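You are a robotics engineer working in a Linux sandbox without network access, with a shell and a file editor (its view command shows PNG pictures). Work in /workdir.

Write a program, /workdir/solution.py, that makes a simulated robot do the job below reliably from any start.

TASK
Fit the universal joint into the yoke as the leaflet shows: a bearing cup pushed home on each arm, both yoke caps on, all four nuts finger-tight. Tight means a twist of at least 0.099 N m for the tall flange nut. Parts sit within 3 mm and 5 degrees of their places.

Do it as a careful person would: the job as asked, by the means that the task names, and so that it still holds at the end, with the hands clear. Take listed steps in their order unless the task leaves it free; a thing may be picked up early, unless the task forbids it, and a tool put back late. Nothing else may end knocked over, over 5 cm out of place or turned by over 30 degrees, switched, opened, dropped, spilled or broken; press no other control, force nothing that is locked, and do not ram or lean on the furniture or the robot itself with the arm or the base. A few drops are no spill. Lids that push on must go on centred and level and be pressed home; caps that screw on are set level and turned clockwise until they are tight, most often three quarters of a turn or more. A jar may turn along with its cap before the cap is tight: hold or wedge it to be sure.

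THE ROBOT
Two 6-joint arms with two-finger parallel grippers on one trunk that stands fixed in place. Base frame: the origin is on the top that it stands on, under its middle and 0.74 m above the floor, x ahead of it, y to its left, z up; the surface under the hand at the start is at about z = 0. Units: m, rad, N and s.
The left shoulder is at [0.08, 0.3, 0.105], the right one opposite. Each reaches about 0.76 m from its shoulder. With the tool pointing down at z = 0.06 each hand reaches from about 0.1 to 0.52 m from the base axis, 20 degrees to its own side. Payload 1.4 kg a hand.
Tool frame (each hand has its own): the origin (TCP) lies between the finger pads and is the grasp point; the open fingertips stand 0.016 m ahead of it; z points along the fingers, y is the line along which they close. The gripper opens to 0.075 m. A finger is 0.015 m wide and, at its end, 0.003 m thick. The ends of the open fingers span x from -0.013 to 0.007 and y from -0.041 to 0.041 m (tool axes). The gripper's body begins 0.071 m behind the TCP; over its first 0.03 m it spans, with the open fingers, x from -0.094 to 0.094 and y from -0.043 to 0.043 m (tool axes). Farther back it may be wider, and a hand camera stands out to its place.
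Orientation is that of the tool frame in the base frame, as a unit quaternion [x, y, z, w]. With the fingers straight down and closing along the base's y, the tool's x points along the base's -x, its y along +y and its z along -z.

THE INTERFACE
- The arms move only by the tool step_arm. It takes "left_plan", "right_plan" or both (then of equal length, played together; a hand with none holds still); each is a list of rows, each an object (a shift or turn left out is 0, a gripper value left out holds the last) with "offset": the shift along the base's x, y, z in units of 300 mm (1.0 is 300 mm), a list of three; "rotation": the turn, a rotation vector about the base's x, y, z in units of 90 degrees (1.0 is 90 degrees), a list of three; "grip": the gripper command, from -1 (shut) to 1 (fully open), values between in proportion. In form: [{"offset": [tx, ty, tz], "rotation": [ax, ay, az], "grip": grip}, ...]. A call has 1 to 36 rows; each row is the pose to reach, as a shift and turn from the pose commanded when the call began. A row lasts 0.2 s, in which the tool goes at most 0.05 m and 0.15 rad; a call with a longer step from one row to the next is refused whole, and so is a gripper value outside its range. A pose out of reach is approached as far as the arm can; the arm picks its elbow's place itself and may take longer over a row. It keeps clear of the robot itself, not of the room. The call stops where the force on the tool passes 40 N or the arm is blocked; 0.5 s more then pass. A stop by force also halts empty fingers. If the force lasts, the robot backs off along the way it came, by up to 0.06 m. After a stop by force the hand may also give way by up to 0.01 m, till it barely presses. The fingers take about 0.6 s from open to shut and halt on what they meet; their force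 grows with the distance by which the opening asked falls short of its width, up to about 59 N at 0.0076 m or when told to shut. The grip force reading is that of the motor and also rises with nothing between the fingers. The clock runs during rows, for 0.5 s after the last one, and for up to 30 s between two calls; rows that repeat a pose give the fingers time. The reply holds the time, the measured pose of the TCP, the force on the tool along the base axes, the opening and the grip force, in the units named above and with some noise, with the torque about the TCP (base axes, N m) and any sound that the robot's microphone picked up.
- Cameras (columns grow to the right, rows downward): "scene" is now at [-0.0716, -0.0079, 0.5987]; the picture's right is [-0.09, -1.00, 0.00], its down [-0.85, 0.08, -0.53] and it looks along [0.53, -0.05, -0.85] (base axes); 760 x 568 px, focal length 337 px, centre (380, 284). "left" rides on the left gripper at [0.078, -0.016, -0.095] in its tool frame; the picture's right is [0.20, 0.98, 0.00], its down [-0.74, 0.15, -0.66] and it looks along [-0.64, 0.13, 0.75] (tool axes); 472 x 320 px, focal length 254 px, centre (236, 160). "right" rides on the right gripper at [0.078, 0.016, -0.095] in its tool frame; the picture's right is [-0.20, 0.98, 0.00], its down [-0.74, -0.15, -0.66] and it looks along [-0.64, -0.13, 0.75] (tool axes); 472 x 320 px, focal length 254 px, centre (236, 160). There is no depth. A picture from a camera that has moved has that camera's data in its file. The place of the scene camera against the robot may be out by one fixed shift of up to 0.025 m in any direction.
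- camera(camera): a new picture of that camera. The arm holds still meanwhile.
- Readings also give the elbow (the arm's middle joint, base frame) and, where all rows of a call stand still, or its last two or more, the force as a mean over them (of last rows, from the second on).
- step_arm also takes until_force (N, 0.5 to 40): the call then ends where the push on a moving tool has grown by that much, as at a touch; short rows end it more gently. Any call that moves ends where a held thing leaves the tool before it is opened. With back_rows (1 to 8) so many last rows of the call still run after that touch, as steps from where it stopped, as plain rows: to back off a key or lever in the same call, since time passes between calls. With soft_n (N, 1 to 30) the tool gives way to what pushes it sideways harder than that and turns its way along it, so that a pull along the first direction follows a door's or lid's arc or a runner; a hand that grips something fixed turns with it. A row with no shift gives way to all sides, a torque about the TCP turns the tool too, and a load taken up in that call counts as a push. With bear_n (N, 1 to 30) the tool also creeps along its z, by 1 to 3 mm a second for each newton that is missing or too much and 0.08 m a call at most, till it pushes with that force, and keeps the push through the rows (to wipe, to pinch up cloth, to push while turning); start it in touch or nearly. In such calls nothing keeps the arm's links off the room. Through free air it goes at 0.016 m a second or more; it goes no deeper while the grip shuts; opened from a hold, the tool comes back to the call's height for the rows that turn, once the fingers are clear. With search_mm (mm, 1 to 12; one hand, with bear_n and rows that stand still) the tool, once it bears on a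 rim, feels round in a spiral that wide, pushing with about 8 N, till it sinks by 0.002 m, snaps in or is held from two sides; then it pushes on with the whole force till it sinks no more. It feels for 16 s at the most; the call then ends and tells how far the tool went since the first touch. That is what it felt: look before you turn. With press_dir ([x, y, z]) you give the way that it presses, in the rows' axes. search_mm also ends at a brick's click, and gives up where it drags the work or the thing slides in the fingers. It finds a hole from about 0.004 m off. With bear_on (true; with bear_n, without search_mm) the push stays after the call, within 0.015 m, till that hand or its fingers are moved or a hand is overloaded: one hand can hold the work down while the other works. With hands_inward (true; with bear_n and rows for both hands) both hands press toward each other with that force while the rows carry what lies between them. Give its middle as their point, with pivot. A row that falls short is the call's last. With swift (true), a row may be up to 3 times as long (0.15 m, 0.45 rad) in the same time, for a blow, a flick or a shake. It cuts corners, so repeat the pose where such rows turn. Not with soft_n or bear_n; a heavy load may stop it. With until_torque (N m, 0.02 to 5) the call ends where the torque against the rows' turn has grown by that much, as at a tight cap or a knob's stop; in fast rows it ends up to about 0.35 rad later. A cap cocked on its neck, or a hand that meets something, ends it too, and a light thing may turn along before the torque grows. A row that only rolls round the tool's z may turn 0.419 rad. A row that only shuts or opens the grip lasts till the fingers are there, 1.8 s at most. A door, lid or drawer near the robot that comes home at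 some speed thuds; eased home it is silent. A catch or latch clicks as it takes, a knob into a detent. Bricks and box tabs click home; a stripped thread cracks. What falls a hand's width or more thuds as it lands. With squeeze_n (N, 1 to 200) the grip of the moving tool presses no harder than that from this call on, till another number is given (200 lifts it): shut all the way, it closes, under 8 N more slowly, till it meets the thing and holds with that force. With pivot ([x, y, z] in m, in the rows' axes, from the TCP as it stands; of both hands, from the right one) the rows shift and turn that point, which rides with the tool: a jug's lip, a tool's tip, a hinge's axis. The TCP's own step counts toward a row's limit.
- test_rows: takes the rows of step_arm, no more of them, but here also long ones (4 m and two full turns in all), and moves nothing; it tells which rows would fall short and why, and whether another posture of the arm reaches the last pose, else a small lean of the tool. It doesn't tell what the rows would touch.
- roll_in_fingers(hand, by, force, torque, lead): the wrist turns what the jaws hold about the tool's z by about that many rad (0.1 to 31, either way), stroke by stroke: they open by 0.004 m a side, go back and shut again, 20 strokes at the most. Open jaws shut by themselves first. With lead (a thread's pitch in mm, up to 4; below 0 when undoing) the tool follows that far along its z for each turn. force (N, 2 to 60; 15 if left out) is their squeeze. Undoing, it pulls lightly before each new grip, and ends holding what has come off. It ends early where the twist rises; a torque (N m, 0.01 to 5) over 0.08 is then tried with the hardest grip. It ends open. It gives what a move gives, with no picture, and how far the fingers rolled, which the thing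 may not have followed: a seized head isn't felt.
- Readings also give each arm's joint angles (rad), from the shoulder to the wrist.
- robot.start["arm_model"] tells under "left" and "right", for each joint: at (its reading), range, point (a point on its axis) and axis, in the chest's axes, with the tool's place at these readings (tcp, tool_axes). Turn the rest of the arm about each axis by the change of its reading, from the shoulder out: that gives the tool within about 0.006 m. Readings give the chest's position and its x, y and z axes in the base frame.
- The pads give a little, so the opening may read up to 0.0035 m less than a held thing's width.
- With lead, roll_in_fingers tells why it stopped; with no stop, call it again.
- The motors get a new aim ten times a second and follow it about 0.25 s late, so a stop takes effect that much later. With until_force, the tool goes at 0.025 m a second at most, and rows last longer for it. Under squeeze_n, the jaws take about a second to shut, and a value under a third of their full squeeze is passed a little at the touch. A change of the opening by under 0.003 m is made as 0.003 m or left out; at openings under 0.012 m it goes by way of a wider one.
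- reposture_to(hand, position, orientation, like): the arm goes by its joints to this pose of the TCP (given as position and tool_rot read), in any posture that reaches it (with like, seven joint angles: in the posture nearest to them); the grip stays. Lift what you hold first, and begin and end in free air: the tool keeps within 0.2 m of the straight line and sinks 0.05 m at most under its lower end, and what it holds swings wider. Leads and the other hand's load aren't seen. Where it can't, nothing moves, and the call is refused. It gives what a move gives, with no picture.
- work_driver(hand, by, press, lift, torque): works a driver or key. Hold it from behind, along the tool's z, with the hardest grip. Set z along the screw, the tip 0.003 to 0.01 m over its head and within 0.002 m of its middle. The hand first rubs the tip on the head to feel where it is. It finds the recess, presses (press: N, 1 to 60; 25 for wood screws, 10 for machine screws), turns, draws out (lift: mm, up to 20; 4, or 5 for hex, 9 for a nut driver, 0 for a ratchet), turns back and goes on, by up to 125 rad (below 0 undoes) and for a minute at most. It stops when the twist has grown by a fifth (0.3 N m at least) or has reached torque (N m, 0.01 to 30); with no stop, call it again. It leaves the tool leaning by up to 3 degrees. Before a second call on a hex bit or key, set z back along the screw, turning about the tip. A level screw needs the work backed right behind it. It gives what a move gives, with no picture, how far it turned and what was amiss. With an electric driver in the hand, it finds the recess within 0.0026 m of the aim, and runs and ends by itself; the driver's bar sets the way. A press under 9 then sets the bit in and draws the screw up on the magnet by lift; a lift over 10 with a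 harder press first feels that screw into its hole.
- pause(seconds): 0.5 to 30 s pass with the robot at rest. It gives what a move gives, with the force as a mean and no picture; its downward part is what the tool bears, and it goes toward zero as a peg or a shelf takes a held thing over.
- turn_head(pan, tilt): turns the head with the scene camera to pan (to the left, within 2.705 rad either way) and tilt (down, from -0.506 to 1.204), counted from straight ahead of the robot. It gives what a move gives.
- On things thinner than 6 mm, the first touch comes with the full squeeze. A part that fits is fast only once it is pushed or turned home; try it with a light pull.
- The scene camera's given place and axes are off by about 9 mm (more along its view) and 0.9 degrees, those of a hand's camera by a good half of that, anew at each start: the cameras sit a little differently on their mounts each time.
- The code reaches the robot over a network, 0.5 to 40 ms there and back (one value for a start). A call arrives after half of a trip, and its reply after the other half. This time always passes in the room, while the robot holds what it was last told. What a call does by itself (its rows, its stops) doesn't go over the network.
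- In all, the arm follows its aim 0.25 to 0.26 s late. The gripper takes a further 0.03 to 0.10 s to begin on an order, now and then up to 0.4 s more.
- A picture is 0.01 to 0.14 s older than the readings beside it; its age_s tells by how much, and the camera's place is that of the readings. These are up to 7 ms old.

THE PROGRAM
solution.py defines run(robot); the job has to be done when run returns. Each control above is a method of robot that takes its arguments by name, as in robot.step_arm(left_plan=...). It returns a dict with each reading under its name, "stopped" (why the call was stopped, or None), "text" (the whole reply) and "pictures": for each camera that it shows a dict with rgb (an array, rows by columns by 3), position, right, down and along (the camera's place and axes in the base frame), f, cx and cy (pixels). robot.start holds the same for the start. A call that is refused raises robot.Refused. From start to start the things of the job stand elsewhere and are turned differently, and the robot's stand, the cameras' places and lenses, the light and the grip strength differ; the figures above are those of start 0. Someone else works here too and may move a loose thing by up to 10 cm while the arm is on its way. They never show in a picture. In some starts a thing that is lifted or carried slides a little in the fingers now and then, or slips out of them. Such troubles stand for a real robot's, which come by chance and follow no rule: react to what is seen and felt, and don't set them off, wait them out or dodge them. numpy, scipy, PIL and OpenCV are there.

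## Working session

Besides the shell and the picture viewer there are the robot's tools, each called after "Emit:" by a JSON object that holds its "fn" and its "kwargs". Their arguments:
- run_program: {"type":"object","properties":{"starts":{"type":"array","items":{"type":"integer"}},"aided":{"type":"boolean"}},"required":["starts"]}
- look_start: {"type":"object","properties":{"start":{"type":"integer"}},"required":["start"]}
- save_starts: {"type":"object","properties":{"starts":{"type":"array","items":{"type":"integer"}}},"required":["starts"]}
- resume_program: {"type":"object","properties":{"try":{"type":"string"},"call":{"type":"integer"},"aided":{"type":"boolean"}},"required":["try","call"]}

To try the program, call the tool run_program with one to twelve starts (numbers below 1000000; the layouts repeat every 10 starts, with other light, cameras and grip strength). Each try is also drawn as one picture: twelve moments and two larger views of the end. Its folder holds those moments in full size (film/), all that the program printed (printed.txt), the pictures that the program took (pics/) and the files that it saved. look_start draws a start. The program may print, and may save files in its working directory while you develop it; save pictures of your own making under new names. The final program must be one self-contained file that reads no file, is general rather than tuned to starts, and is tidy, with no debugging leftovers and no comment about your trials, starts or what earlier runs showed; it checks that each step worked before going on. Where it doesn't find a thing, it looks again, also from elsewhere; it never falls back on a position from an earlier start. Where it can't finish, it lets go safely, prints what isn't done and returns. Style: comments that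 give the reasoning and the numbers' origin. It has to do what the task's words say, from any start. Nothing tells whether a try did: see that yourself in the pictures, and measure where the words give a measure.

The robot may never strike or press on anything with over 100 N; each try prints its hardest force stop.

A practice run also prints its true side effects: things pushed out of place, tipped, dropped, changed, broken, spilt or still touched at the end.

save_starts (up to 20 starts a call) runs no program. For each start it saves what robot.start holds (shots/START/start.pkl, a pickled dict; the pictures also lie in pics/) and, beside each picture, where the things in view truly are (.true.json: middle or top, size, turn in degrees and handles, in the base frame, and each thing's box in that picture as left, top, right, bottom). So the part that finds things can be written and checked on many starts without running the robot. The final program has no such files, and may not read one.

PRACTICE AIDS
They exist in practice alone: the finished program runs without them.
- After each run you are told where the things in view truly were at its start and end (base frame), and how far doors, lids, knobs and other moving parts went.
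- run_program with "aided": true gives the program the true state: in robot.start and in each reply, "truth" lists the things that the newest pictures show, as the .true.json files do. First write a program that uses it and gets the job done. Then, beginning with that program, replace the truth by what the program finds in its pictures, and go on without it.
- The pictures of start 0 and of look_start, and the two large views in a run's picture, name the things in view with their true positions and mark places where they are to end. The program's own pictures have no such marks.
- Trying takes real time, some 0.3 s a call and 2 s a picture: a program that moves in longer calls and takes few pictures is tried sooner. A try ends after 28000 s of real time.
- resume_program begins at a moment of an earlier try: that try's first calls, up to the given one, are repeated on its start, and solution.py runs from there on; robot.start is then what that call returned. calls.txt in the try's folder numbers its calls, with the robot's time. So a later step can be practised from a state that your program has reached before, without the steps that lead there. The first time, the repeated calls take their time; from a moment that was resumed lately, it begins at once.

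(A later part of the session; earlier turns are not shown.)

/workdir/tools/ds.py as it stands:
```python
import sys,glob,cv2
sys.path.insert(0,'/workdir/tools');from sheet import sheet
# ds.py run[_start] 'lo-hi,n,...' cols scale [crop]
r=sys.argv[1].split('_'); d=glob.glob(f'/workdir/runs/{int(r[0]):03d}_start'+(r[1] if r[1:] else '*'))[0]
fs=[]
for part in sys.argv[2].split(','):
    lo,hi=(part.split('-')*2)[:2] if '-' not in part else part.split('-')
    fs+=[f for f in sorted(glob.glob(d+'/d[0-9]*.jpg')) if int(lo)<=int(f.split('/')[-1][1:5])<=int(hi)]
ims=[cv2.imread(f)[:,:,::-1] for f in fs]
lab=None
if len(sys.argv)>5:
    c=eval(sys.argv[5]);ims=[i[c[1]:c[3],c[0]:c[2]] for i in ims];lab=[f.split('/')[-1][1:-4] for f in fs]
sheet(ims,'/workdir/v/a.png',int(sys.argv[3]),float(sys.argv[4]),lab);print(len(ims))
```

```bash
cd /workdir && grep -n "PRINT\|> achieve" runs/053_start161/log.txt | tail -12; cat tools/lg.sh; grep -n "PRINT" runs/053_start143/log.txt | head -20
```

```text
1070:[382] > achieve the cup of the second saddle t=668.9 real=1015
1083:[384] > achieve the cup of the first free arm t=671.1 real=1017
1096:[386] > achieve the first cap t=672.8 real=1020
1205:[422] > achieve the second cap t=727.1 real=1089
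1312:[459] > achieve the first nut t=781.0 real=1163
1532:[597] > achieve the second nut t=990.4 real=1394
1751:[735] > achieve the third nut t=1203.5 real=1617
1963:[870] > achieve the fourth nut t=1420.9 real=1855
2557:[1020] PRINT Working on the fourth nut: the fourth nut is not in its place.
3061:[1177] PRINT Looking for a nut: there is no clear way.
3358:[1269] PRINT Stopped: no nut is to be found.
3361:[1270] PRINT Not done: the fourth nut.
#!/bin/bash
# lg.sh RUNDIR lo hi [pattern to drop]
grep -v "${4:-^\[[0-9]*\]       fit}" /workdir/runs/$1*/log.txt | grep -v "step_arm None ..stops so far[^,]*,[^,]*$" | sed 's/ at\[[^]]*\]//' | awk -F'[][]' -v a=$2 -v b=$3 '$2>=a && $2<=b' | cut -c1-${W:-190}
694:[265] PRINT Working on the cup of the second free arm: there is no way to take the cup.
941:[355] PRINT Working on the cup of the second free arm: stopped in row 5 (right hand): the held thing left the tool; the commanded pose is now the measured one.
945:[356] PRINT Working on the cup of the second free arm: the cup has slipped out of the fingers.
1332:[505] PRINT Working on the second cap: there is no clear way.
1336:[505] PRINT Working on the second cap: there is no clear way.
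1340:[505] PRINT Working on the second cap: there is no clear way.
1344:[505] PRINT Working on the second cap: there is no clear way.
1348:[505] PRINT Working on the second cap: there is no clear way.
1353:[505] PRINT Working on the second cap: there is no clear way.
1358:[505] PRINT Working on the second cap: there is no clear way.
1363:[505] PRINT Working on the second cap: there is no clear way.
1368:[505] PRINT Working on the second cap: there is no clear way.
1373:[505] PRINT Working on the second cap: there is no clear way.
1378:[505] PRINT Working on the second cap: there is no clear way.
1383:[505] PRINT Working on the second cap: there is no clear way.
2290:[1055] PRINT The joint is fitted and the nuts are tight.
```

```bash
cd /workdir && W=210 tools/lg.sh 053_start161 985 1030 | head -120
```

```text
[985]    press ->  (0.0s) 4.0N miss[0.8 0.5 0.4 0.4 0.2 0.0] w=14.3 g=29.1 F=[1.8, 1.0, 4.0] M=[0.06, -0.02, 0.05]
[986]    watch ->  (0.2s) UNTIED held[-0.0 0.1 0.1 0.0 0.2 0.0] off seat[0.2 2.0 2.7] 
[986] < work_in 0.0027
[987]    glide ->  (0.0s) miss[1.3 1.7 1.4 0.3 0.2 -0.2] w=14.3 g=29.5 F=[0.2, -0.9, -2.4] M=[-0.02, -0.01, 0.02]
[987] > line_up Choice(0.4 right w=None short=0.0  place[0.0 0.0 0.0 0.0 0.0 180.0]) [-1.2 -1.3 0.7] [-5.2 -0.1 15.6 -90.7 -90.7 52.5] t=1623.7 real=2102
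[988]    watch ->  (0.4s) held[0.2 0.0 0.1 0.1 0.2 -0.0] off seat[-0.4 3.0 17.1] 
[989]    glide ->  (0.0s) miss[-0.8 1.1 0.8 0.3 -0.4 0.5] w=14.3 g=30.0 F=[2.1, 0.9, 1.8] M=[0.1, 0.01, 0.07]
[990]    watch ->  (0.5s) UNTIED held[0.2 0.0 0.1 0.1 0.1 -0.0] off seat[-1.5 -1.5 13.6] 
[991]    glide ->  (0.0s) miss[-0.4 -1.0 -0.9 -0.2 -0.2 0.2] w=14.3 g=29.5 F=[0.4, -1.1, -1.1] M=[0.02, -0.03, 0.05]
[992]    watch ->  (0.4s) held[0.2 0.1 0.0 0.1 0.3 -0.0] off seat[-0.3 -3.7 9.8] 
[993]    glide ->  (0.0s) miss[0.1 -1.7 -1.1 -0.7 0.2 -0.8] w=14.3 g=29.9 F=[-1.2, 0.2, 1.5] M=[-0.04, 0.02, -0.04]
[994]    watch ->  (0.4s) held[0.2 0.0 -0.0 0.1 0.1 -0.0] off seat[1.2 -3.1 7.3] 
[995]    glide ->  (0.0s) miss[-0.2 0.1 0.0 0.2 0.2 -0.1] w=14.3 g=29.7 F=[-0.6, 0.7, 1.7] M=[-0.07, 0.02, -0.02]
[996]    watch ->  (0.4s) UNTIED held[-1.4 -0.1 1.8 -0.0 0.0 -0.0] off seat[-0.0 0.6 9.3] 
[997]    glide ->  (0.0s) miss[0.5 1.4 1.9 0.5 -0.1 0.3] w=14.3 g=29.0 F=[0.6, 0.6, 0.0] M=[0.07, -0.01, 0.0]
[998]    watch ->  (0.4s) held[-0.6 -0.0 1.0 0.0 0.0 -0.0] off seat[0.5 -0.9 10.7] 
[998] > work_in Choice(0.4 right w=None short=0.0  place[0.0 0.0 0.0 0.0 0.0 180.0]) [-1.2 -1.3 0.7] t=1631.5 real=2115
[999]    press ->  (0.0s) 0.0N miss[1.5 0.3 2.2 0.6 -0.5 -0.1] w=14.3 g=29.6 F=[-1.9, -0.9, 1.9] M=[-0.05, 0.04, -0.01]
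[1000]    watch ->  (0.4s) UNTIED held[-0.3 -0.0 0.5 0.0 0.0 -0.0] off seat[0.9 -1.0 4.6] 
[1001]    press ->  (0.0s) 2.0N miss[0.6 0.3 -0.4 0.2 -0.2 0.0] w=14.3 g=29.5 F=[0.7, -0.8, 1.3] M=[0.1, -0.06, 0.06]
[1002]    watch ->  (0.3s) UNTIED held[-0.1 0.0 0.2 0.0 0.1 -0.0] off seat[0.2 -1.4 4.0] 
[1003]    press ->  (0.0s) 4.0N miss[0.5 -0.6 -1.2 -0.3 0.0 0.1] w=14.3 g=30.1 F=[-0.7, -2.7, 3.7] M=[0.1, -0.02, 0.03]
[1004]    watch ->  (0.2s) UNTIED held[-0.0 -0.0 0.1 0.0 0.1 -0.0] off seat[0.8 -2.0 2.4] 
[1005]    press ->  (0.0s) 4.0N miss[1.0 0.3 0.8 0.2 -0.1 0.1] w=14.3 g=28.8 F=[0.8, -1.3, 4.1] M=[0.13, -0.08, 0.02]
[1006]    watch ->  (0.2s) UNTIED held[0.1 -0.0 0.1 0.0 0.1 -0.0] off seat[0.5 -0.9 2.2] 
[1006] < work_in 0.0022
[1007]    press ->  (0.0s) 0.1N miss[0.7 1.2 1.9 0.5 -0.6 -0.2] w=14.3 g=29.3 F=[-0.5, -2.2, 2.3] M=[-0.05, 0.04, 0.01]
[1008]    open_to 0.0213 ->  (0.0s) w=21.4 g=0.1 F=[-0.3, -1.4, -1.8] M=[0.11, -0.03, -0.03]
[1009]    glide ->  (0.0s) miss[-0.4 -0.2 -1.5 -0.0 0.0 0.1] w=21.4 g=0.1 F=[1.5, 0.2, -2.0] M=[0.06, -0.03, 0.06]
[1009] > finish t=1653.2 real=2145
[1009] > check t=1653.2 real=2145
[1009] > visit [211.7 -78.9 111.0] nut[212.2 -78.7 103.4 1.0 -0.4 -44.8]  [0.0 0.0 1000.0] t=1653.2 real=2145
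[1011]    open_to 0.0750 ->  (0.0s) w=75.0 g=0.1 F=[-1.7, -1.2, -2.9] M=[-0.01, -0.07, 0.0]
[1012]    travel ->  (0.3s) right miss[-0.3 -0.8 -1.0 0.1 -0.4 -0.0] q=[55 -19 114 55 8 13] w=75.0 g=0.1 F=[-1.8, -0.9, -2.5] M=[-0.02, -0.06, 0.02]
[1013]       through 0.52 score 0.04 along 0.65
[1013]    measure ->  (0.2s) 
[1013] > visit [211.7 -78.9 111.0] nut[212.2 -78.7 103.4 1.0 -0.4 -44.8]  [0.0 0.0 1000.0] t=1657.4 real=2149
[1014]    travel ->  (0.1s) right miss[0.7 0.7 0.1 -0.6 -0.2 -0.5] q=[40 -17 114 66 -31 -89] w=75.0 g=0.1 F=[-0.9, 0.8, 0.9] M=[-0.03, -0.08, -0.04]
[1015]       through 0.81 score -0.01 along 0.60
[1015]    measure ->  (0.1s) 
[1015] > visit [211.7 -78.9 111.0] nut[212.2 -78.7 103.4 1.0 -0.4 -44.8]  [0.0 0.0 1000.0] t=1661.9 real=2152
[1015] > park t=1661.9 real=2152
[1016]    travel ->  (0.1s) right miss[-1.8 -0.2 1.9 0.4 -0.6 0.7] q=[-21 25 73 81 -2 -0] w=75.0 g=0.0 F=[-5.8, 1.7, -2.6] M=[0.0, -0.05, 0.03]
[1017]    travel ->  (0.1s) left miss[-0.4 3.4 -0.4 0.6 -0.5 0.3] q=[-62 2 98 46 8 -19] w=75.0 g=0.0 F=[0.8, 0.8, 1.1] M=[0.04, -0.01, -0.02]
[1018]       through 0.88 score 0.15 along 0.61
[1018]    measure ->  (0.2s) 
[1018] > visit [211.7 -78.9 111.0] nut[212.2 -78.7 103.4 1.0 -0.4 -44.8]  [0.0 0.0 1000.0] t=1672.3 real=2160
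[1019]    travel ->  (0.1s) left miss[1.5 -2.1 -0.7 0.5 -0.2 0.4] q=[-58 11 86 67 32 92] w=75.0 g=0.1 F=[-3.4, 3.6, -1.9] M=[0.04, -0.05, 0.01]
[1020]       through 0.65 score 0.14 along 0.54
[1020]    measure ->  (0.2s) 
[1020] PRINT Working on the fourth nut: the fourth nut is not in its place.
[1020] > pick t=1676.7 real=2164
[1020] > inspect [211.7 -78.9 0.0] nut 0.0000 t=1676.7 real=2164
[1020] > visit [211.7 -78.9 6.0] t=1676.7 real=2164
[1021]    travel ->  (0.1s) left miss[-2.0 0.1 0.2 -0.7 0.3 -0.5] q=[-68 18 88 58 4 12] w=75.0 g=0.1 F=[-0.6, 1.2, -0.2] M=[0.03, 0.05, -0.05]
[1022]    identify  [240.0 -96.8 8.0] nut 0.0000 ->  (0.4s) 
[1022]    identify  [211.7 -78.9 0.0] ->  (0.5s) 
[1022]    identify  [78.5 -225.6 11.3] ->  (0.9s) 
[1022]    identify  [86.1 -201.7 10.5] ->  (1.0s) 
[1022] < inspect 
[1022] > inspect [211.7 -78.9 0.0] nut 0.0040 t=1681.5 real=2172
[1022] > visit [211.7 -78.9 6.0] t=1681.5 real=2172
[1023]    travel ->  (0.1s) left miss[-0.3 -0.1 -2.0 0.3 0.3 -0.1] q=[-65 4 99 57 2 -85] w=75.0 g=0.0 F=[-0.9, 0.8, -1.2] M=[-0.02, 0.02, 0.02]
[1024]    identify  [240.0 -96.8 8.0] nut 0.0040 ->  (0.1s) 
[1024]    identify  [211.7 -78.9 0.0] ->  (0.6s) 
[1024]    identify  [303.3 50.8 11.3] ->  (0.6s) 
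[1024]    identify  [213.7 34.5 11.3] ->  (0.5s) 
[1024] < inspect 
[1024] > rescan [211.7 -78.9 0.0] t=1689.7 real=2181
[1026] > inspect [211.7 -78.9 0.0] nut 0.0080 t=1693.9 real=2183
[1026] > visit [211.7 -78.9 6.0] t=1693.9 real=2183
[1027]    travel ->  (0.1s) left miss[1.2 -0.3 0.3 0.1 -0.0 0.6] q=[-56 2 104 57 18 98] w=75.0 g=0.1 F=[2.0, -3.2, 1.6] M=[0.01, 0.04, 0.02]
[1028]    identify  [228.0 -67.0 8.0] nut 0.0080 ->  (0.6s) 
[1028]    identify  [211.7 -78.9 0.0] ->  (0.6s) 
[1028]    identify  [61.5 25.9 10.5] ->  (0.9s) 
[1028]    identify  [258.1 7.0 11.3] ->  (0.4s) 
[1028] < inspect 
[1028] > inspect [251.4 -318.5 8.0] nut 0.0120 t=1699.9 real=2192
[1028] > visit [251.4 -318.5 14.0] t=1699.9 real=2192
[1028] > park t=1699.9 real=2192
[1029]    travel ->  (0.1s) left miss[-2.6 -0.9 -0.3 0.1 -0.0 -0.7] q=[-1 -20 100 80 0 -12] w=75.0 g=0.1 F=[0.6, -0.6, 1.9] M=[-0.02, 0.02, -0.05]
[1030]    travel ->  (0.1s) right miss[-0.0 -0.8 -0.2 -0.0 0.4 -0.2] q=[-11 18 104 73 -2 9] w=75.0 g=0.1 F=[3.7, -1.2, 0.0] M=[0.07, 0.04, 0.01]
```

```bash
cd /workdir && W=230 tools/lg.sh 053_start143 495 512 | head -90
```

```text
[496]    glide ->  (0.0s) miss[0.3 -0.0 1.6 -0.2 -0.0 -0.1] w=0.0 g=44.0 F=[-0.4, -2.7, 4.2] M=[-0.01, 0.03, -0.03]
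[497]    glide ->  (0.0s) miss[-2.3 5.0 1.4 1.1 0.6 0.2] w=0.0 g=44.3 F=[-2.9, 5.6, 3.6] M=[-0.07, -0.11, -0.03]
[498]    glide ->  (0.0s) miss[0.5 3.4 1.0 0.7 0.1 0.3] w=0.0 g=43.8 F=[0.4, -2.6, 1.1] M=[0.05, 0.06, 0.03]
[499]    glide ->  (0.0s) miss[0.6 1.0 -2.3 -0.1 -0.1 -0.0] w=0.0 g=44.4 F=[0.4, 0.4, -2.3] M=[0.03, 0.04, 0.02]
[499] > inspect [105.4 146.2 9.5] cap t=997.2 real=1454
[499] > visit [105.4 146.2 15.5] t=997.2 real=1454
[501]    open_to 0.0750 ->  (0.0s) w=75.0 g=0.2 F=[-0.4, -3.8, -1.2] M=[0.0, 0.01, -0.04]
[502]    travel ->  (0.3s) right miss[0.5 -1.0 2.6 -0.4 -0.0 -0.4] q=[74 26 89 49 -11 56] w=75.0 g=0.2 F=[0.0, -0.1, 2.4] M=[-0.02, -0.01, -0.04]
[503]    identify  [99.6 158.4 8.0] cap 0.0000 -> cap[94.5 151.6 9.5 0.0 0.0 67.7]  (1.5s) 
[503] < inspect 
[503] > pick t=1002.3 real=1461
[503]    find cap [76.4 154.0 0.0] -> cap[94.5 151.6 9.5 0.0 0.0 67.7]  (0.0s) 
[503]    pick cap[94.5 151.6 9.5 0.0 0.0 67.7]  -> Choice(2.2 left w=0.016 short=None grasp[11.4 -0.0 13.6 177.3 -0.0 31.3])
[503] > park t=1002.3 real=1461
[505]    travel ->  (0.1s) right miss[1.3 0.3 -1.3 0.6 -0.3 0.1] q=[-31 25 62 83 -3 0] w=75.0 g=0.0 F=[-4.6, 3.0, -3.6] M=[0.0, -0.02, -0.04]
[505] PRINT Working on the second cap: there is no clear way.
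[505] > pick t=1012.6 real=1471
[505]    find cap [76.4 154.0 0.0] -> cap[94.5 151.6 9.5 0.0 0.0 67.7]  (0.0s) 
[505]    pick cap[94.5 151.6 9.5 0.0 0.0 67.7]  -> Choice(3.2 left w=0.016 short=None grasp[11.4 -0.0 13.6 177.3 -0.0 31.3])
[505] PRINT Working on the second cap: there is no clear way.
[505] > pick t=1012.6 real=1476
[505]    find cap [76.4 154.0 0.0] -> cap[94.5 151.6 9.5 0.0 0.0 67.7]  (0.0s) 
[505]    pick cap[94.5 151.6 9.5 0.0 0.0 67.7]  -> Choice(4.7 left w=0.016 short=None grasp[11.4 -0.0 13.6 177.3 -0.0 31.3])
[505] PRINT Working on the second cap: there is no clear way.
[505] > pick t=1012.6 real=1480
[505]    find cap [76.4 154.0 0.0] -> cap[94.5 151.6 9.5 0.0 0.0 67.7]  (0.0s) 
[505]    pick cap[94.5 151.6 9.5 0.0 0.0 67.7]  -> Choice(6.2 left w=0.016 short=None grasp[11.4 -0.0 13.6 177.3 -0.0 31.3])
[505] PRINT Working on the second cap: there is no clear way.
[505] > pick t=1012.6 real=1485
[505]    find cap [76.4 154.0 0.0] -> cap[94.5 151.6 9.5 0.0 0.0 67.7]  (0.0s) 
[505]    pick cap[94.5 151.6 9.5 0.0 0.0 67.7]  -> Choice(5.5 left w=0.066 short=None grasp[-0.0 -3.3 12.7 -110.4 -110.4 -29.6])
[505] PRINT Working on the second cap: there is no clear way.
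[505] > pick t=1012.6 real=1490
[505]    find cap [76.4 154.0 0.0] -> cap[94.5 151.6 9.5 0.0 0.0 67.7]  (0.0s) 
[505]    pick cap[94.5 151.6 9.5 0.0 0.0 67.7]  -> Choice(7.7 left w=0.016 short=None grasp[11.4 -0.0 13.6 177.3 -0.0 31.3])
[505]    shove cap[94.5 151.6 9.5 0.0 0.0 67.7]  Choice(7.7 left w=0.016 short=None grasp[11.4 -0.0 13.6 177.3 -0.0 31.3]) -> Choice(7.7 left w=0.016 short=None grasp[11.4 -0.0 13.6 177.3 -0.0 31.3]) (3.1s) 
[505] PRINT Working on the second cap: there is no clear way.
[505] > pick t=1012.6 real=1497
[505]    find cap [76.4 154.0 0.0] -> cap[94.5 151.6 9.5 0.0 0.0 67.7]  (0.0s) 
[505]    pick cap[94.5 151.6 9.5 0.0 0.0 67.7]  -> Choice(7.0 left w=0.066 short=None grasp[-0.0 -3.3 12.7 -110.4 -110.4 -29.6])
[505]    shove cap[94.5 151.6 9.5 0.0 0.0 67.7]  Choice(7.0 left w=0.066 short=None grasp[-0.0 -3.3 12.7 -110.4 -110.4 -29.6]) -> Choice(7.0 left w=0.066 short=None grasp[-0.0 -3.3 12.7 -110.4 -110.4 -29.6]) (3.2s) 
[505] PRINT Working on the second cap: there is no clear way.
[505] > pick t=1012.6 real=1506
[505]    find cap [76.4 154.0 0.0] -> cap[94.5 151.6 9.5 0.0 0.0 67.7]  (0.0s) 
[505]    pick cap[94.5 151.6 9.5 0.0 0.0 67.7]  -> Choice(8.5 left w=0.066 short=None grasp[-0.0 -3.3 12.7 -110.4 -110.4 -29.6])
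[505]    shove cap[94.5 151.6 9.5 0.0 0.0 67.7]  Choice(8.5 left w=0.066 short=None grasp[-0.0 -3.3 12.7 -110.4 -110.4 -29.6]) -> Choice(8.5 left w=0.066 short=None grasp[-0.0 -3.3 12.7 -110.4 -110.4 -29.6]) (3.1s) 
[505] PRINT Working on the second cap: there is no clear way.
[505] > pick t=1012.6 real=1515
[505]    find cap [76.4 154.0 0.0] -> cap[94.5 151.6 9.5 0.0 0.0 67.7]  (0.0s) 
[505]    pick cap[94.5 151.6 9.5 0.0 0.0 67.7]  -> Choice(9.2 left w=0.016 short=None grasp[11.4 -0.0 13.6 177.3 -0.0 31.3])
[505]    shove cap[94.5 151.6 9.5 0.0 0.0 67.7]  Choice(9.2 left w=0.016 short=None grasp[11.4 -0.0 13.6 177.3 -0.0 31.3]) -> Choice(9.2 left w=0.016 short=None grasp[11.4 -0.0 13.6 177.3 -0.0 31.3]) (3.2s) 
[505] PRINT Working on the second cap: there is no clear way.
[505] > pick t=1012.6 real=1523
[505]    find cap [76.4 154.0 0.0] -> cap[94.5 151.6 9.5 0.0 0.0 67.7]  (0.0s) 
[505]    pick cap[94.5 151.6 9.5 0.0 0.0 67.7]  -> Choice(10.0 left w=0.066 short=None grasp[-0.0 -3.3 12.7 -110.4 -110.4 -29.6])
[505]    shove cap[94.5 151.6 9.5 0.0 0.0 67.7]  Choice(10.0 left w=0.066 short=None grasp[-0.0 -3.3 12.7 -110.4 -110.4 -29.6]) -> Choice(10.0 left w=0.066 short=None grasp[-0.0 -3.3 12.7 -110.4 -110.4 -29.6]) (3.1s) 
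[505] PRINT Working on the second cap: there is no clear way.
[505] > pick t=1012.6 real=1533
[505]    find cap [76.4 154.0 0.0] -> cap[94.5 151.6 9.5 0.0 0.0 67.7]  (0.0s) 
[505]    pick cap[94.5 151.6 9.5 0.0 0.0 67.7]  -> Choice(10.7 left w=0.016 short=None grasp[11.4 -0.0 13.6 177.3 -0.0 31.3])
[505]    shove cap[94.5 151.6 9.5 0.0 0.0 67.7]  Choice(10.7 left w=0.016 short=None grasp[11.4 -0.0 13.6 177.3 -0.0 31.3]) -> Choice(10.7 left w=0.016 short=None grasp[11.4 -0.0 13.6 177.3 -0.0 31.3]) (3.3s) 
[505] PRINT Working on the second cap: there is no clear way.
[505] > pick t=1012.6 real=1541
[505]    find cap [76.4 154.0 0.0] -> cap[94.5 151.6 9.5 0.0 0.0 67.7]  (0.0s) 
[505]    pick cap[94.5 151.6 9.5 0.0 0.0 67.7]  -> Choice(11.5 left w=0.066 short=None grasp[-0.0 -3.3 12.7 -110.4 -110.4 -29.6])
[505]    shove cap[94.5 151.6 9.5 0.0 0.0 67.7]  Choice(11.5 left w=0.066 short=None grasp[-0.0 -3.3 12.7 -110.4 -110.4 -29.6]) -> Choice(11.5 left w=0.066 short=None grasp[-0.0 -3.3 12.7 -110.4 -110.4 -29.6]) (3.3s) 
[505] PRINT Working on the second cap: there is no clear way.
[505] > pick t=1012.6 real=1550
[505]    find cap [76.4 154.0 0.0] -> cap[94.5 151.6 9.5 0.0 0.0 67.7]  (0.0s) 
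[505]    pick cap[94.5 151.6 9.5 0.0 0.0 67.7]  -> Choice(12.2 left w=0.016 short=None grasp[11.4 -0.0 13.6 177.3 -0.0 31.3])
[505]    shove cap[94.5 151.6 9.5 0.0 0.0 67.7]  Choice(12.2 left w=0.016 short=None grasp[11.4 -0.0 13.6 177.3 -0.0 31.3]) -> Choice(12.2 left w=0.016 short=None grasp[11.4 -0.0 13.6 177.3 -0.0 31.3]) (3.3s) 
[507]    open_to 0.0300 ->  (0.0s) w=30.5 g=0.1 F=[-2.8, 3.8, -4.6] M=[-0.03, -0.02, -0.03]
[508]    travel ->  (1.8s) left miss[-0.1 1.8 -0.6 0.3 0.1 0.1] q=[-91 2 125 72 -7 20] w=30.5 g=0.0 F=[-0.2, -4.7, -0.5] M=[0.04, 0.07, 0.01]
[509] > confirm  cap[94.5 151.6 9.5 0.0 0.0 67.7]  t=1055.3 real=1581
[509]    identify  [94.5 151.6 9.5] -> cap[93.5 152.0 9.5 0.0 0.0 67.4]  (1.7s) 
[509]       locate merit 1.53
[509]    relocate -> [93.5 152.0 9.8 -0.1 -0.2 67.4] (0.1s) 
[510]    glide ->  (0.0s) miss[-0.3 0.1 1.2 0.1 0.3 -0.2] w=30.5 g=0.0 F=[0.8, -0.8, 1.0] M=[0.0, 0.09, 0.01]
[511]       locate merit 1.43
[511]    relocate -> [93.6 151.9 9.4 0.0 -0.2 67.3] (0.2s) 
[512]    glide ->  (0.0s) miss[-0.5 -0.5 -0.5 0.0 -0.1 -0.0] w=30.5 g=0.1 F=[0.4, -0.9, 1.1] M=[0.03, 0.06, -0.06]
```

```bash
cd /workdir && W=210 tools/lg.sh 053_start161 925 984 XXXX | grep -v "fit NUT" | head -130; python3 tools/ds.py 53_161 '992,996,998,1004,1006,1013,1015,1018' 4 0.5
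```

```text
[925]       fit YOKE 0.82 n304 [0.1 -0.6 -0.1 0.1 0.4 0.1]
[925]       fit YOKE 0.82 n303 [0.1 -0.6 -0.1 0.1 0.4 0.1]
[925]    watch ->  (0.4s) held[-0.3 -0.0 -0.1 0.0 -0.1 0.0] off seat[-15.3 -109.8 -58.1] 
[925]    put -> Choice(0.4 right w=None short=0.0  place[0.0 0.0 0.0 0.0 0.0 180.0]) (0.0s) 
[925] > insert Choice(0.4 right w=None short=0.0  place[0.0 0.0 0.0 0.0 0.0 180.0]) t=1539.8 real=1993
[926]    travel ->  (0.3s) right miss[-1.1 -1.0 0.9 -0.6 -0.0 -0.0] q=[60 -45 151 15 13 7] w=14.5 g=25.9 F=[-0.5, 1.8, 1.3] M=[-0.1, 0.03, -0.02]
[926] > line_up Choice(0.4 right w=None short=0.0  place[0.0 0.0 0.0 0.0 0.0 180.0]) [0.0 0.0 0.7] [-2.2 -0.0 11.6 -90.7 -90.7 52.4] t=1544.9 real=1999
[927]       fit YOKE 0.66 n397 [1.1 -2.1 -0.3 0.2 -0.0 -0.6]
[927]       fit YOKE 0.63 n407 [-0.3 -2.4 -0.2 0.2 -0.0 -0.4]
[927]    watch ->  (0.5s) held[0.8 0.0 -0.3 -0.0 0.0 0.0] off seat[-2.6 -1.7 16.2] 
[928]    glide ->  (0.0s) miss[0.7 -0.2 -0.4 -0.3 0.2 -0.1] w=14.5 g=26.3 F=[-0.3, 2.4, 2.9] M=[-0.1, 0.0, -0.02]
[929]       fit YOKE 0.60 n418 [0.9 -1.9 -0.3 0.3 -0.2 -0.5]
[929]       fit YOKE 0.60 n430 [0.3 -1.9 -0.3 0.3 -0.1 -0.7]
[929]    watch ->  (0.5s) UNTIED held[1.0 0.0 -0.5 -0.0 -0.1 0.1] off seat[0.7 -0.0 12.2] 
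[930]    glide ->  (0.0s) miss[-0.6 0.5 0.3 0.3 0.1 -0.1] w=14.5 g=26.6 F=[1.8, 1.5, 1.7] M=[-0.05, 0.04, 0.0]
[931]       fit YOKE 0.59 n412 [-0.2 -1.2 -0.1 0.3 -0.2 -0.4]
[931]       fit YOKE 0.46 n390 [3.0 -1.3 -0.1 0.5 -0.3 0.1]
[931]    watch ->  (0.4s) UNTIED held[0.0 -0.1 0.0 -0.1 -0.0 -0.0] off seat[-0.7 6.0 12.7] 
[931] > put t=1548.2 real=2005
[932]       fit YOKE 0.63 n412 [0.1 -1.2 -0.1 0.3 -0.2 -0.3]
[932]       fit YOKE 0.28 n389 [4.0 -1.6 -1.6 0.2 0.5 0.8]
[932]    watch ->  (0.4s) held[0.1 -0.1 -0.2 -0.1 -0.0 -0.0] off seat[0.8 6.2 12.3] 
[932]    put -> Choice(0.4 right w=None short=0.0  place[0.0 0.0 0.0 0.0 0.0 180.0]) (0.0s) 
[932] > insert Choice(0.4 right w=None short=0.0  place[0.0 0.0 0.0 0.0 0.0 180.0]) t=1548.2 real=2006
[933]    travel ->  (0.1s) right miss[-0.2 1.4 -0.1 0.5 -0.4 0.4] q=[60 -47 153 14 12 7] w=14.5 g=26.1 F=[1.3, -1.0, -2.5] M=[0.07, -0.02, 0.02]
[933] > line_up Choice(0.4 right w=None short=0.0  place[0.0 0.0 0.0 0.0 0.0 180.0]) [0.0 0.0 0.7] [-5.2 -0.1 15.6 -90.7 -90.7 52.5] t=1550.2 real=2008
[934]       fit YOKE 0.64 n420 [-0.3 -1.2 -0.1 0.3 -0.3 -0.4]
[934]       fit YOKE 0.64 n420 [-0.4 -1.2 -0.1 0.3 -0.3 -0.3]
[934]    watch ->  (0.5s) held[0.3 -0.1 -0.2 -0.0 -0.2 -0.0] off seat[-1.9 2.1 15.9] 
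[935]    glide ->  (0.0s) miss[0.6 0.9 2.1 0.1 -0.2 0.0] w=14.5 g=26.3 F=[1.5, -1.2, 2.1] M=[0.04, -0.01, 0.07]
[936]       fit YOKE 0.66 n403 [0.8 -1.3 -0.3 0.2 -0.1 -0.5]
[936]       fit YOKE 0.59 n409 [-0.3 -1.4 -0.2 0.2 -0.1 -0.4]
[936]    watch ->  (0.4s) held[0.3 -0.1 -0.2 -0.0 -0.3 -0.0] off seat[-1.1 0.1 15.0] 
[937]    glide ->  (0.0s) miss[-0.6 -1.5 -1.6 -0.4 0.1 -0.3] w=14.5 g=26.1 F=[-1.3, 1.1, 1.4] M=[-0.05, -0.01, -0.01]
[938]       fit YOKE 0.63 n391 [1.0 -1.7 -0.2 0.2 -0.1 -0.5]
[938]       fit YOKE 0.27 n374 [4.1 -1.6 -0.8 0.4 0.1 0.4]
[938]    watch ->  (0.4s) held[-1.3 -0.2 1.7 -0.1 -0.1 -0.1] off seat[0.4 1.1 9.3] 
[939]    glide ->  (0.0s) miss[-0.2 -0.3 -0.9 -0.4 0.4 -0.0] w=14.5 g=25.9 F=[0.7, -1.0, 1.7] M=[-0.08, 0.07, 0.03]
[940]       fit YOKE 0.64 n397 [0.7 -1.2 0.0 0.1 0.1 -0.4]
[940]       fit YOKE 0.55 n401 [-0.2 -1.4 -0.0 0.1 0.0 -0.5]
[940]    watch ->  (0.4s) held[-0.4 -0.2 0.6 -0.1 0.0 -0.0] off seat[0.5 -2.0 7.2] 
[941]    glide ->  (0.0s) miss[1.2 -1.2 -0.4 0.4 0.1 -0.5] w=14.5 g=25.9 F=[-1.1, 1.4, 0.9] M=[-0.03, -0.01, -0.04]
[942]       fit YOKE 0.61 n376 [1.1 -1.9 -0.1 0.3 -0.1 -0.4]
[942]       fit YOKE 0.58 n376 [-0.2 -2.2 -0.1 0.3 -0.0 -0.4]
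[942]    watch ->  (0.4s) UNTIED held[0.0 -0.1 0.1 -0.1 0.1 -0.0] off seat[1.8 -0.7 8.3] 
[943]    glide ->  (0.0s) miss[0.5 -1.0 -0.3 -0.0 -0.1 0.1] w=14.5 g=25.7 F=[-1.0, -1.4, -2.7] M=[0.0, 0.01, -0.03]
[944]       fit YOKE 0.58 n370 [0.5 -1.5 -0.1 0.3 -0.1 -0.3]
[944]       fit YOKE 0.58 n378 [-0.2 -1.6 -0.1 0.3 -0.1 -0.5]
[944]    watch ->  (0.4s) UNTIED held[0.2 -0.1 -0.3 -0.0 0.1 -0.0] off seat[1.0 -0.7 8.4] 
[944] > work_in Choice(0.4 right w=None short=0.0  place[0.0 0.0 0.0 0.0 0.0 180.0]) [0.0 0.0 0.7] t=1558.2 real=2019
[945]    press ->  (0.0s) 0.0N miss[-0.4 3.0 3.2 0.4 -0.5 0.5] w=14.5 g=26.1 F=[0.7, -0.6, 2.8] M=[-0.08, 0.09, 0.04]
[946]       fit YOKE 0.52 n348 [0.1 -1.1 -0.4 0.2 -0.2 -0.1]
[946]       fit YOKE 0.50 n353 [-1.0 -1.3 -0.4 0.2 -0.1 -0.1]
[946]    watch ->  (0.2s) UNTIED held[0.3 -0.0 -0.2 -0.0 0.1 -0.0] off seat[-2.6 1.9 5.4] 
[947]    press ->  (0.0s) 2.0N miss[-1.6 1.5 -0.2 -0.2 -0.1 0.3] w=14.5 g=26.8 F=[1.4, -0.5, 2.2] M=[-0.03, -0.01, 0.03]
[948]       fit YOKE 0.51 n371 [0.3 -1.4 -0.8 -0.1 -0.0 -0.1]
[948]       fit YOKE 0.49 n360 [1.2 -1.2 -0.8 -0.0 0.0 0.1]
[948]    watch ->  (0.3s) UNTIED held[0.4 -0.0 -0.2 -0.0 0.1 -0.0] off seat[-2.3 -0.0 4.9] 
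[949]    press ->  (0.0s) 4.0N miss[-1.3 0.8 -0.2 0.1 0.4 0.1] w=14.5 g=29.6 F=[1.8, 1.6, 4.7] M=[0.11, 0.0, -0.01]
[950]       fit YOKE 0.56 n366 [1.0 -2.4 -1.2 -0.1 -0.1 -0.3]
[950]       fit YOKE 0.55 n368 [0.2 -2.6 -1.2 -0.0 -0.1 -0.1]
[950]    watch ->  (0.3s) UNTIED held[0.3 -0.0 -0.2 0.0 0.2 -0.0] off seat[-1.6 -0.3 4.4] 
[950] < work_in 0.0044
[951]    glide ->  (0.0s) miss[-1.1 2.3 -0.1 0.2 0.1 0.2] w=14.5 g=30.1 F=[0.9, -0.3, -3.1] M=[0.05, 0.02, 0.0]
[951] > line_up Choice(0.4 right w=None short=0.0  place[0.0 0.0 0.0 0.0 0.0 180.0]) [-0.6 -0.6 0.7] [-5.2 -0.1 15.6 -90.7 -90.7 52.5] t=1572.4 real=2034
[952]       fit YOKE 0.64 n433 [0.1 -1.1 0.1 0.2 -0.3 -0.4]
[952]       fit YOKE 0.65 n434 [-0.2 -1.1 0.2 0.2 -0.2 -0.6]
[952]    watch ->  (0.5s) held[0.3 -0.0 -0.1 0.0 0.1 -0.0] off seat[-1.6 1.6 15.4] 
[953]    glide ->  (0.0s) miss[0.6 0.2 1.7 0.2 -0.0 0.2] w=14.5 g=29.8 F=[1.1, 1.9, 1.5] M=[0.02, 0.03, 0.02]
[954]       fit YOKE 0.61 n415 [0.1 -1.7 0.1 0.1 -0.1 -0.5]
[954]       fit YOKE 0.60 n421 [-0.4 -1.8 0.1 0.2 -0.2 -0.3]
[954]    watch ->  (0.4s) UNTIED held[0.2 -0.0 -0.0 0.0 -0.1 -0.0] off seat[0.2 -0.3 14.5] 
[955]    glide ->  (0.0s) miss[-0.4 -1.2 -1.5 -0.5 -0.2 0.0] w=14.5 g=29.7 F=[1.1, -1.2, 1.9] M=[-0.02, 0.04, 0.05]
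[956]       fit YOKE 0.62 n380 [0.5 -1.1 0.0 0.2 -0.2 -0.3]
[956]       fit YOKE 0.59 n379 [-0.3 -1.3 0.0 0.2 -0.1 -0.5]
[956]    watch ->  (0.5s) UNTIED held[0.2 -0.0 -0.3 -0.0 0.2 0.0] off seat[0.5 -2.2 9.2] 
[957]    glide ->  (0.0s) miss[-0.1 -0.2 0.1 -0.1 -0.0 -0.2] w=14.5 g=29.1 F=[0.7, 1.2, 1.0] M=[-0.08, 0.07, 0.05]
[958]       fit YOKE 0.57 n369 [0.4 -1.1 -0.2 0.2 -0.1 -0.4]
[958]       fit YOKE 0.55 n373 [-0.5 -1.3 -0.2 0.3 -0.1 -0.5]
[958]    watch ->  (0.4s) UNTIED held[0.4 0.0 -0.4 -0.0 0.2 0.0] off seat[0.1 -1.3 8.7] 
[958] > work_in Choice(0.4 right w=None short=0.0  place[0.0 0.0 0.0 0.0 0.0 180.0]) [-0.6 -0.6 0.7] t=1577.2 real=2042
[959]    press ->  (0.0s) 0.0N miss[1.0 2.2 2.8 0.5 -0.3 -0.1] w=14.5 g=28.8 F=[0.5, -0.5, 3.0] M=[-0.04, 0.03, -0.03]
[960]       fit YOKE 0.55 n324 [0.6 -1.3 -0.4 0.1 -0.2 -0.4]
[960]       fit YOKE 0.51 n331 [-0.3 -1.5 -0.4 0.2 -0.1 -0.5]
[960]    watch ->  (0.2s) UNTIED held[0.4 0.0 -0.3 0.0 0.3 0.0] off seat[-0.8 1.4 5.1] 
[961]    press ->  (0.0s) 2.0N miss[-0.3 0.1 -0.2 0.3 -0.2 0.1] w=14.5 g=29.7 F=[1.7, -0.7, 0.2] M=[0.06, -0.06, 0.04]
[962]       fit YOKE 0.59 n332 [0.7 -1.5 -0.8 -0.0 -0.2 -0.2]
[962]       fit YOKE 0.51 n335 [-0.3 -1.6 -0.8 0.0 -0.2 -0.3]
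[962]    watch ->  (0.3s) UNTIED held[0.3 0.0 -0.3 0.0 0.4 0.0] off seat[-0.3 -0.9 4.8] 
[963]    press ->  (0.0s) 4.0N miss[-0.1 -1.1 -1.9 -0.4 0.4 -0.3] w=14.5 g=29.7 F=[-0.6, -0.4, -0.3] M=[0.13, -0.12, -0.04]
[964]       fit YOKE 0.56 n348 [0.4 -2.9 -2.6 -0.5 -0.0 -0.2]
[964]       fit YOKE 0.55 n344 [0.8 -2.9 -2.7 -0.5 -0.0 -0.3]
[964]    watch ->  (0.3s) UNTIED held[0.1 0.0 -0.2 0.0 0.3 -0.0] off seat[0.7 -1.6 2.5] 
[965]    press ->  (0.0s) 4.0N miss[0.0 0.8 1.7 0.4 -0.2 0.1] w=14.3 g=29.4 F=[2.8, 1.1, 3.2] M=[0.11, -0.12, 0.03]
[966]       fit YOKE 0.61 n321 [0.3 -2.4 -2.3 -0.4 -0.2 -0.1]
[966]       fit YOKE 0.64 n321 [0.3 -2.4 -2.3 -0.4 -0.2 -0.1]
[966]    watch ->  (0.2s) held[0.3 0.0 -0.1 0.1 0.2 -0.0] off seat[-1.5 0.2 5.4] 
[966] < work_in 0.0054
[967]    glide ->  (0.0s) miss[0.4 1.7 1.3 0.6 -0.0 -0.1] w=14.3 g=29.7 F=[-0.8, -1.6, -1.8] M=[0.02, 0.03, 0.01]
[967] > line_up Choice(0.4 right w=None short=0.0  place[0.0 0.0 0.0 0.0 0.0 180.0]) [0.6 0.6 0.7] [-5.2 -0.1 15.6 -90.7 -90.7 52.5] t=1596.4 real=2066
[968]       fit YOKE 0.64 n433 [-0.0 -1.5 -0.2 0.1 -0.2 -0.7]
[968]       fit YOKE 0.64 n433 [-0.0 -1.5 -0.2 0.1 -0.2 -0.7]
[968]    watch ->  (0.5s) held[0.2 0.0 0.0 0.1 0.1 -0.0] off seat[-0.6 0.3 14.7] 
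[969]    glide ->  (0.0s) miss[-0.6 -0.7 -0.3 -0.2 0.1 0.3] w=14.3 g=29.5 F=[0.2, -1.7, -2.1] M=[0.03, -0.02, 0.0]
[970]       fit YOKE 0.64 n397 [0.1 -1.4 -0.1 0.2 -0.2 -0.3]
[970]       fit YOKE 0.53 n398 [2.2 -1.1 -0.0 0.4 -0.2 0.2]
[970]    watch ->  (0.5s) held[0.2 0.0 0.0 0.1 0.1 -0.0] off seat[0.2 0.0 12.3] 
[971]    glide ->  (0.0s) miss[-0.1 -1.1 -0.5 -0.3 0.3 -0.1] w=14.3 g=29.3 F=[-0.6, 2.2, 1.6] M=[-0.06, 0.04, 0.0]
[972]       fit YOKE 0.60 n381 [0.6 -1.6 -0.1 0.2 -0.1 -0.3]
[972]       fit YOKE 0.37 n367 [4.1 -1.4 -0.5 0.4 0.1 0.2]
[972]    watch ->  (0.5s) UNTIED held[0.1 0.1 -0.1 0.0 0.2 -0.0] off seat[0.7 -0.0 10.2] 
[973]    glide ->  (0.0s) miss[-0.6 0.2 0.4 -0.2 -0.0 0.0] w=14.3 g=29.4 F=[1.2, -1.0, 1.9] M=[-0.03, 0.05, 0.01]
[974]       fit YOKE 0.58 n363 [0.6 -1.2 -0.3 0.2 -0.1 -0.3]
[974]       fit YOKE 0.57 n378 [-0.4 -1.4 -0.2 0.3 -0.1 -0.4]
[974]    watch ->  (0.4s) UNTIED held[0.3 0.1 -0.2 0.1 0.2 0.0] off seat[-0.6 0.4 8.9] 
[975]    glide ->  (0.0s) miss[0.8 -0.9 0.4 0.4 -0.0 -0.2] w=14.3 g=29.1 F=[0.6, 1.0, 1.0] M=[-0.02, 0.04, -0.04]
[976]       fit YOKE 0.60 n365 [1.2 -1.9 0.0 0.2 -0.1 -0.5]
[976]       fit YOKE 0.54 n370 [-0.3 -2.2 0.0 0.3 -0.1 -0.3]
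[976]    watch ->  (0.4s) UNTIED held[0.4 0.0 -0.2 0.1 0.0 -0.0] off seat[1.2 0.8 9.1] 
[977]    glide ->  (0.0s) miss[-0.0 0.5 -1.3 -0.2 -0.2 0.2] w=14.3 g=29.2 F=[-1.2, -2.4, -1.7] M=[-0.01, 0.01, -0.03]
[978]       fit YOKE 0.56 n366 [0.6 -1.7 -0.1 0.2 -0.1 -0.2]
[978]       fit YOKE 0.53 n367 [-0.4 -1.8 -0.0 0.2 -0.0 -0.3]
[978]    watch ->  (0.4s) UNTIED held[0.2 0.1 -0.2 0.1 0.1 -0.0] off seat[-0.4 1.3 7.5] 
[978] > work_in Choice(0.4 right w=None short=0.0  place[0.0 0.0 0.0 0.0 0.0 180.0]) [0.6 0.6 0.7] t=1604.5 real=2081
[979]    press ->  (0.0s) 0.0N miss[1.5 2.0 2.8 0.5 -0.3 0.1] w=14.3 g=29.5 F=[0.2, -2.6, 1.7] M=[-0.07, 0.05, 0.05]
[980]       fit YOKE 0.56 n320 [0.8 -1.7 -0.5 0.1 -0.2 -0.4]
[980]       fit YOKE 0.50 n328 [-0.6 -1.9 -0.5 0.2 -0.1 -0.1]
[980]    watch ->  (0.4s) UNTIED held[0.2 0.1 -0.1 0.0 0.2 -0.0] off seat[-0.4 3.5 5.1] 
[981]    press ->  (0.0s) 2.0N miss[0.2 0.2 -0.3 0.1 -0.1 -0.1] w=14.3 g=29.5 F=[0.9, -1.4, 0.8] M=[0.05, -0.05, 0.02]
[982]       fit YOKE 0.56 n334 [0.2 -1.7 -1.0 -0.1 -0.1 -0.1]
8
```

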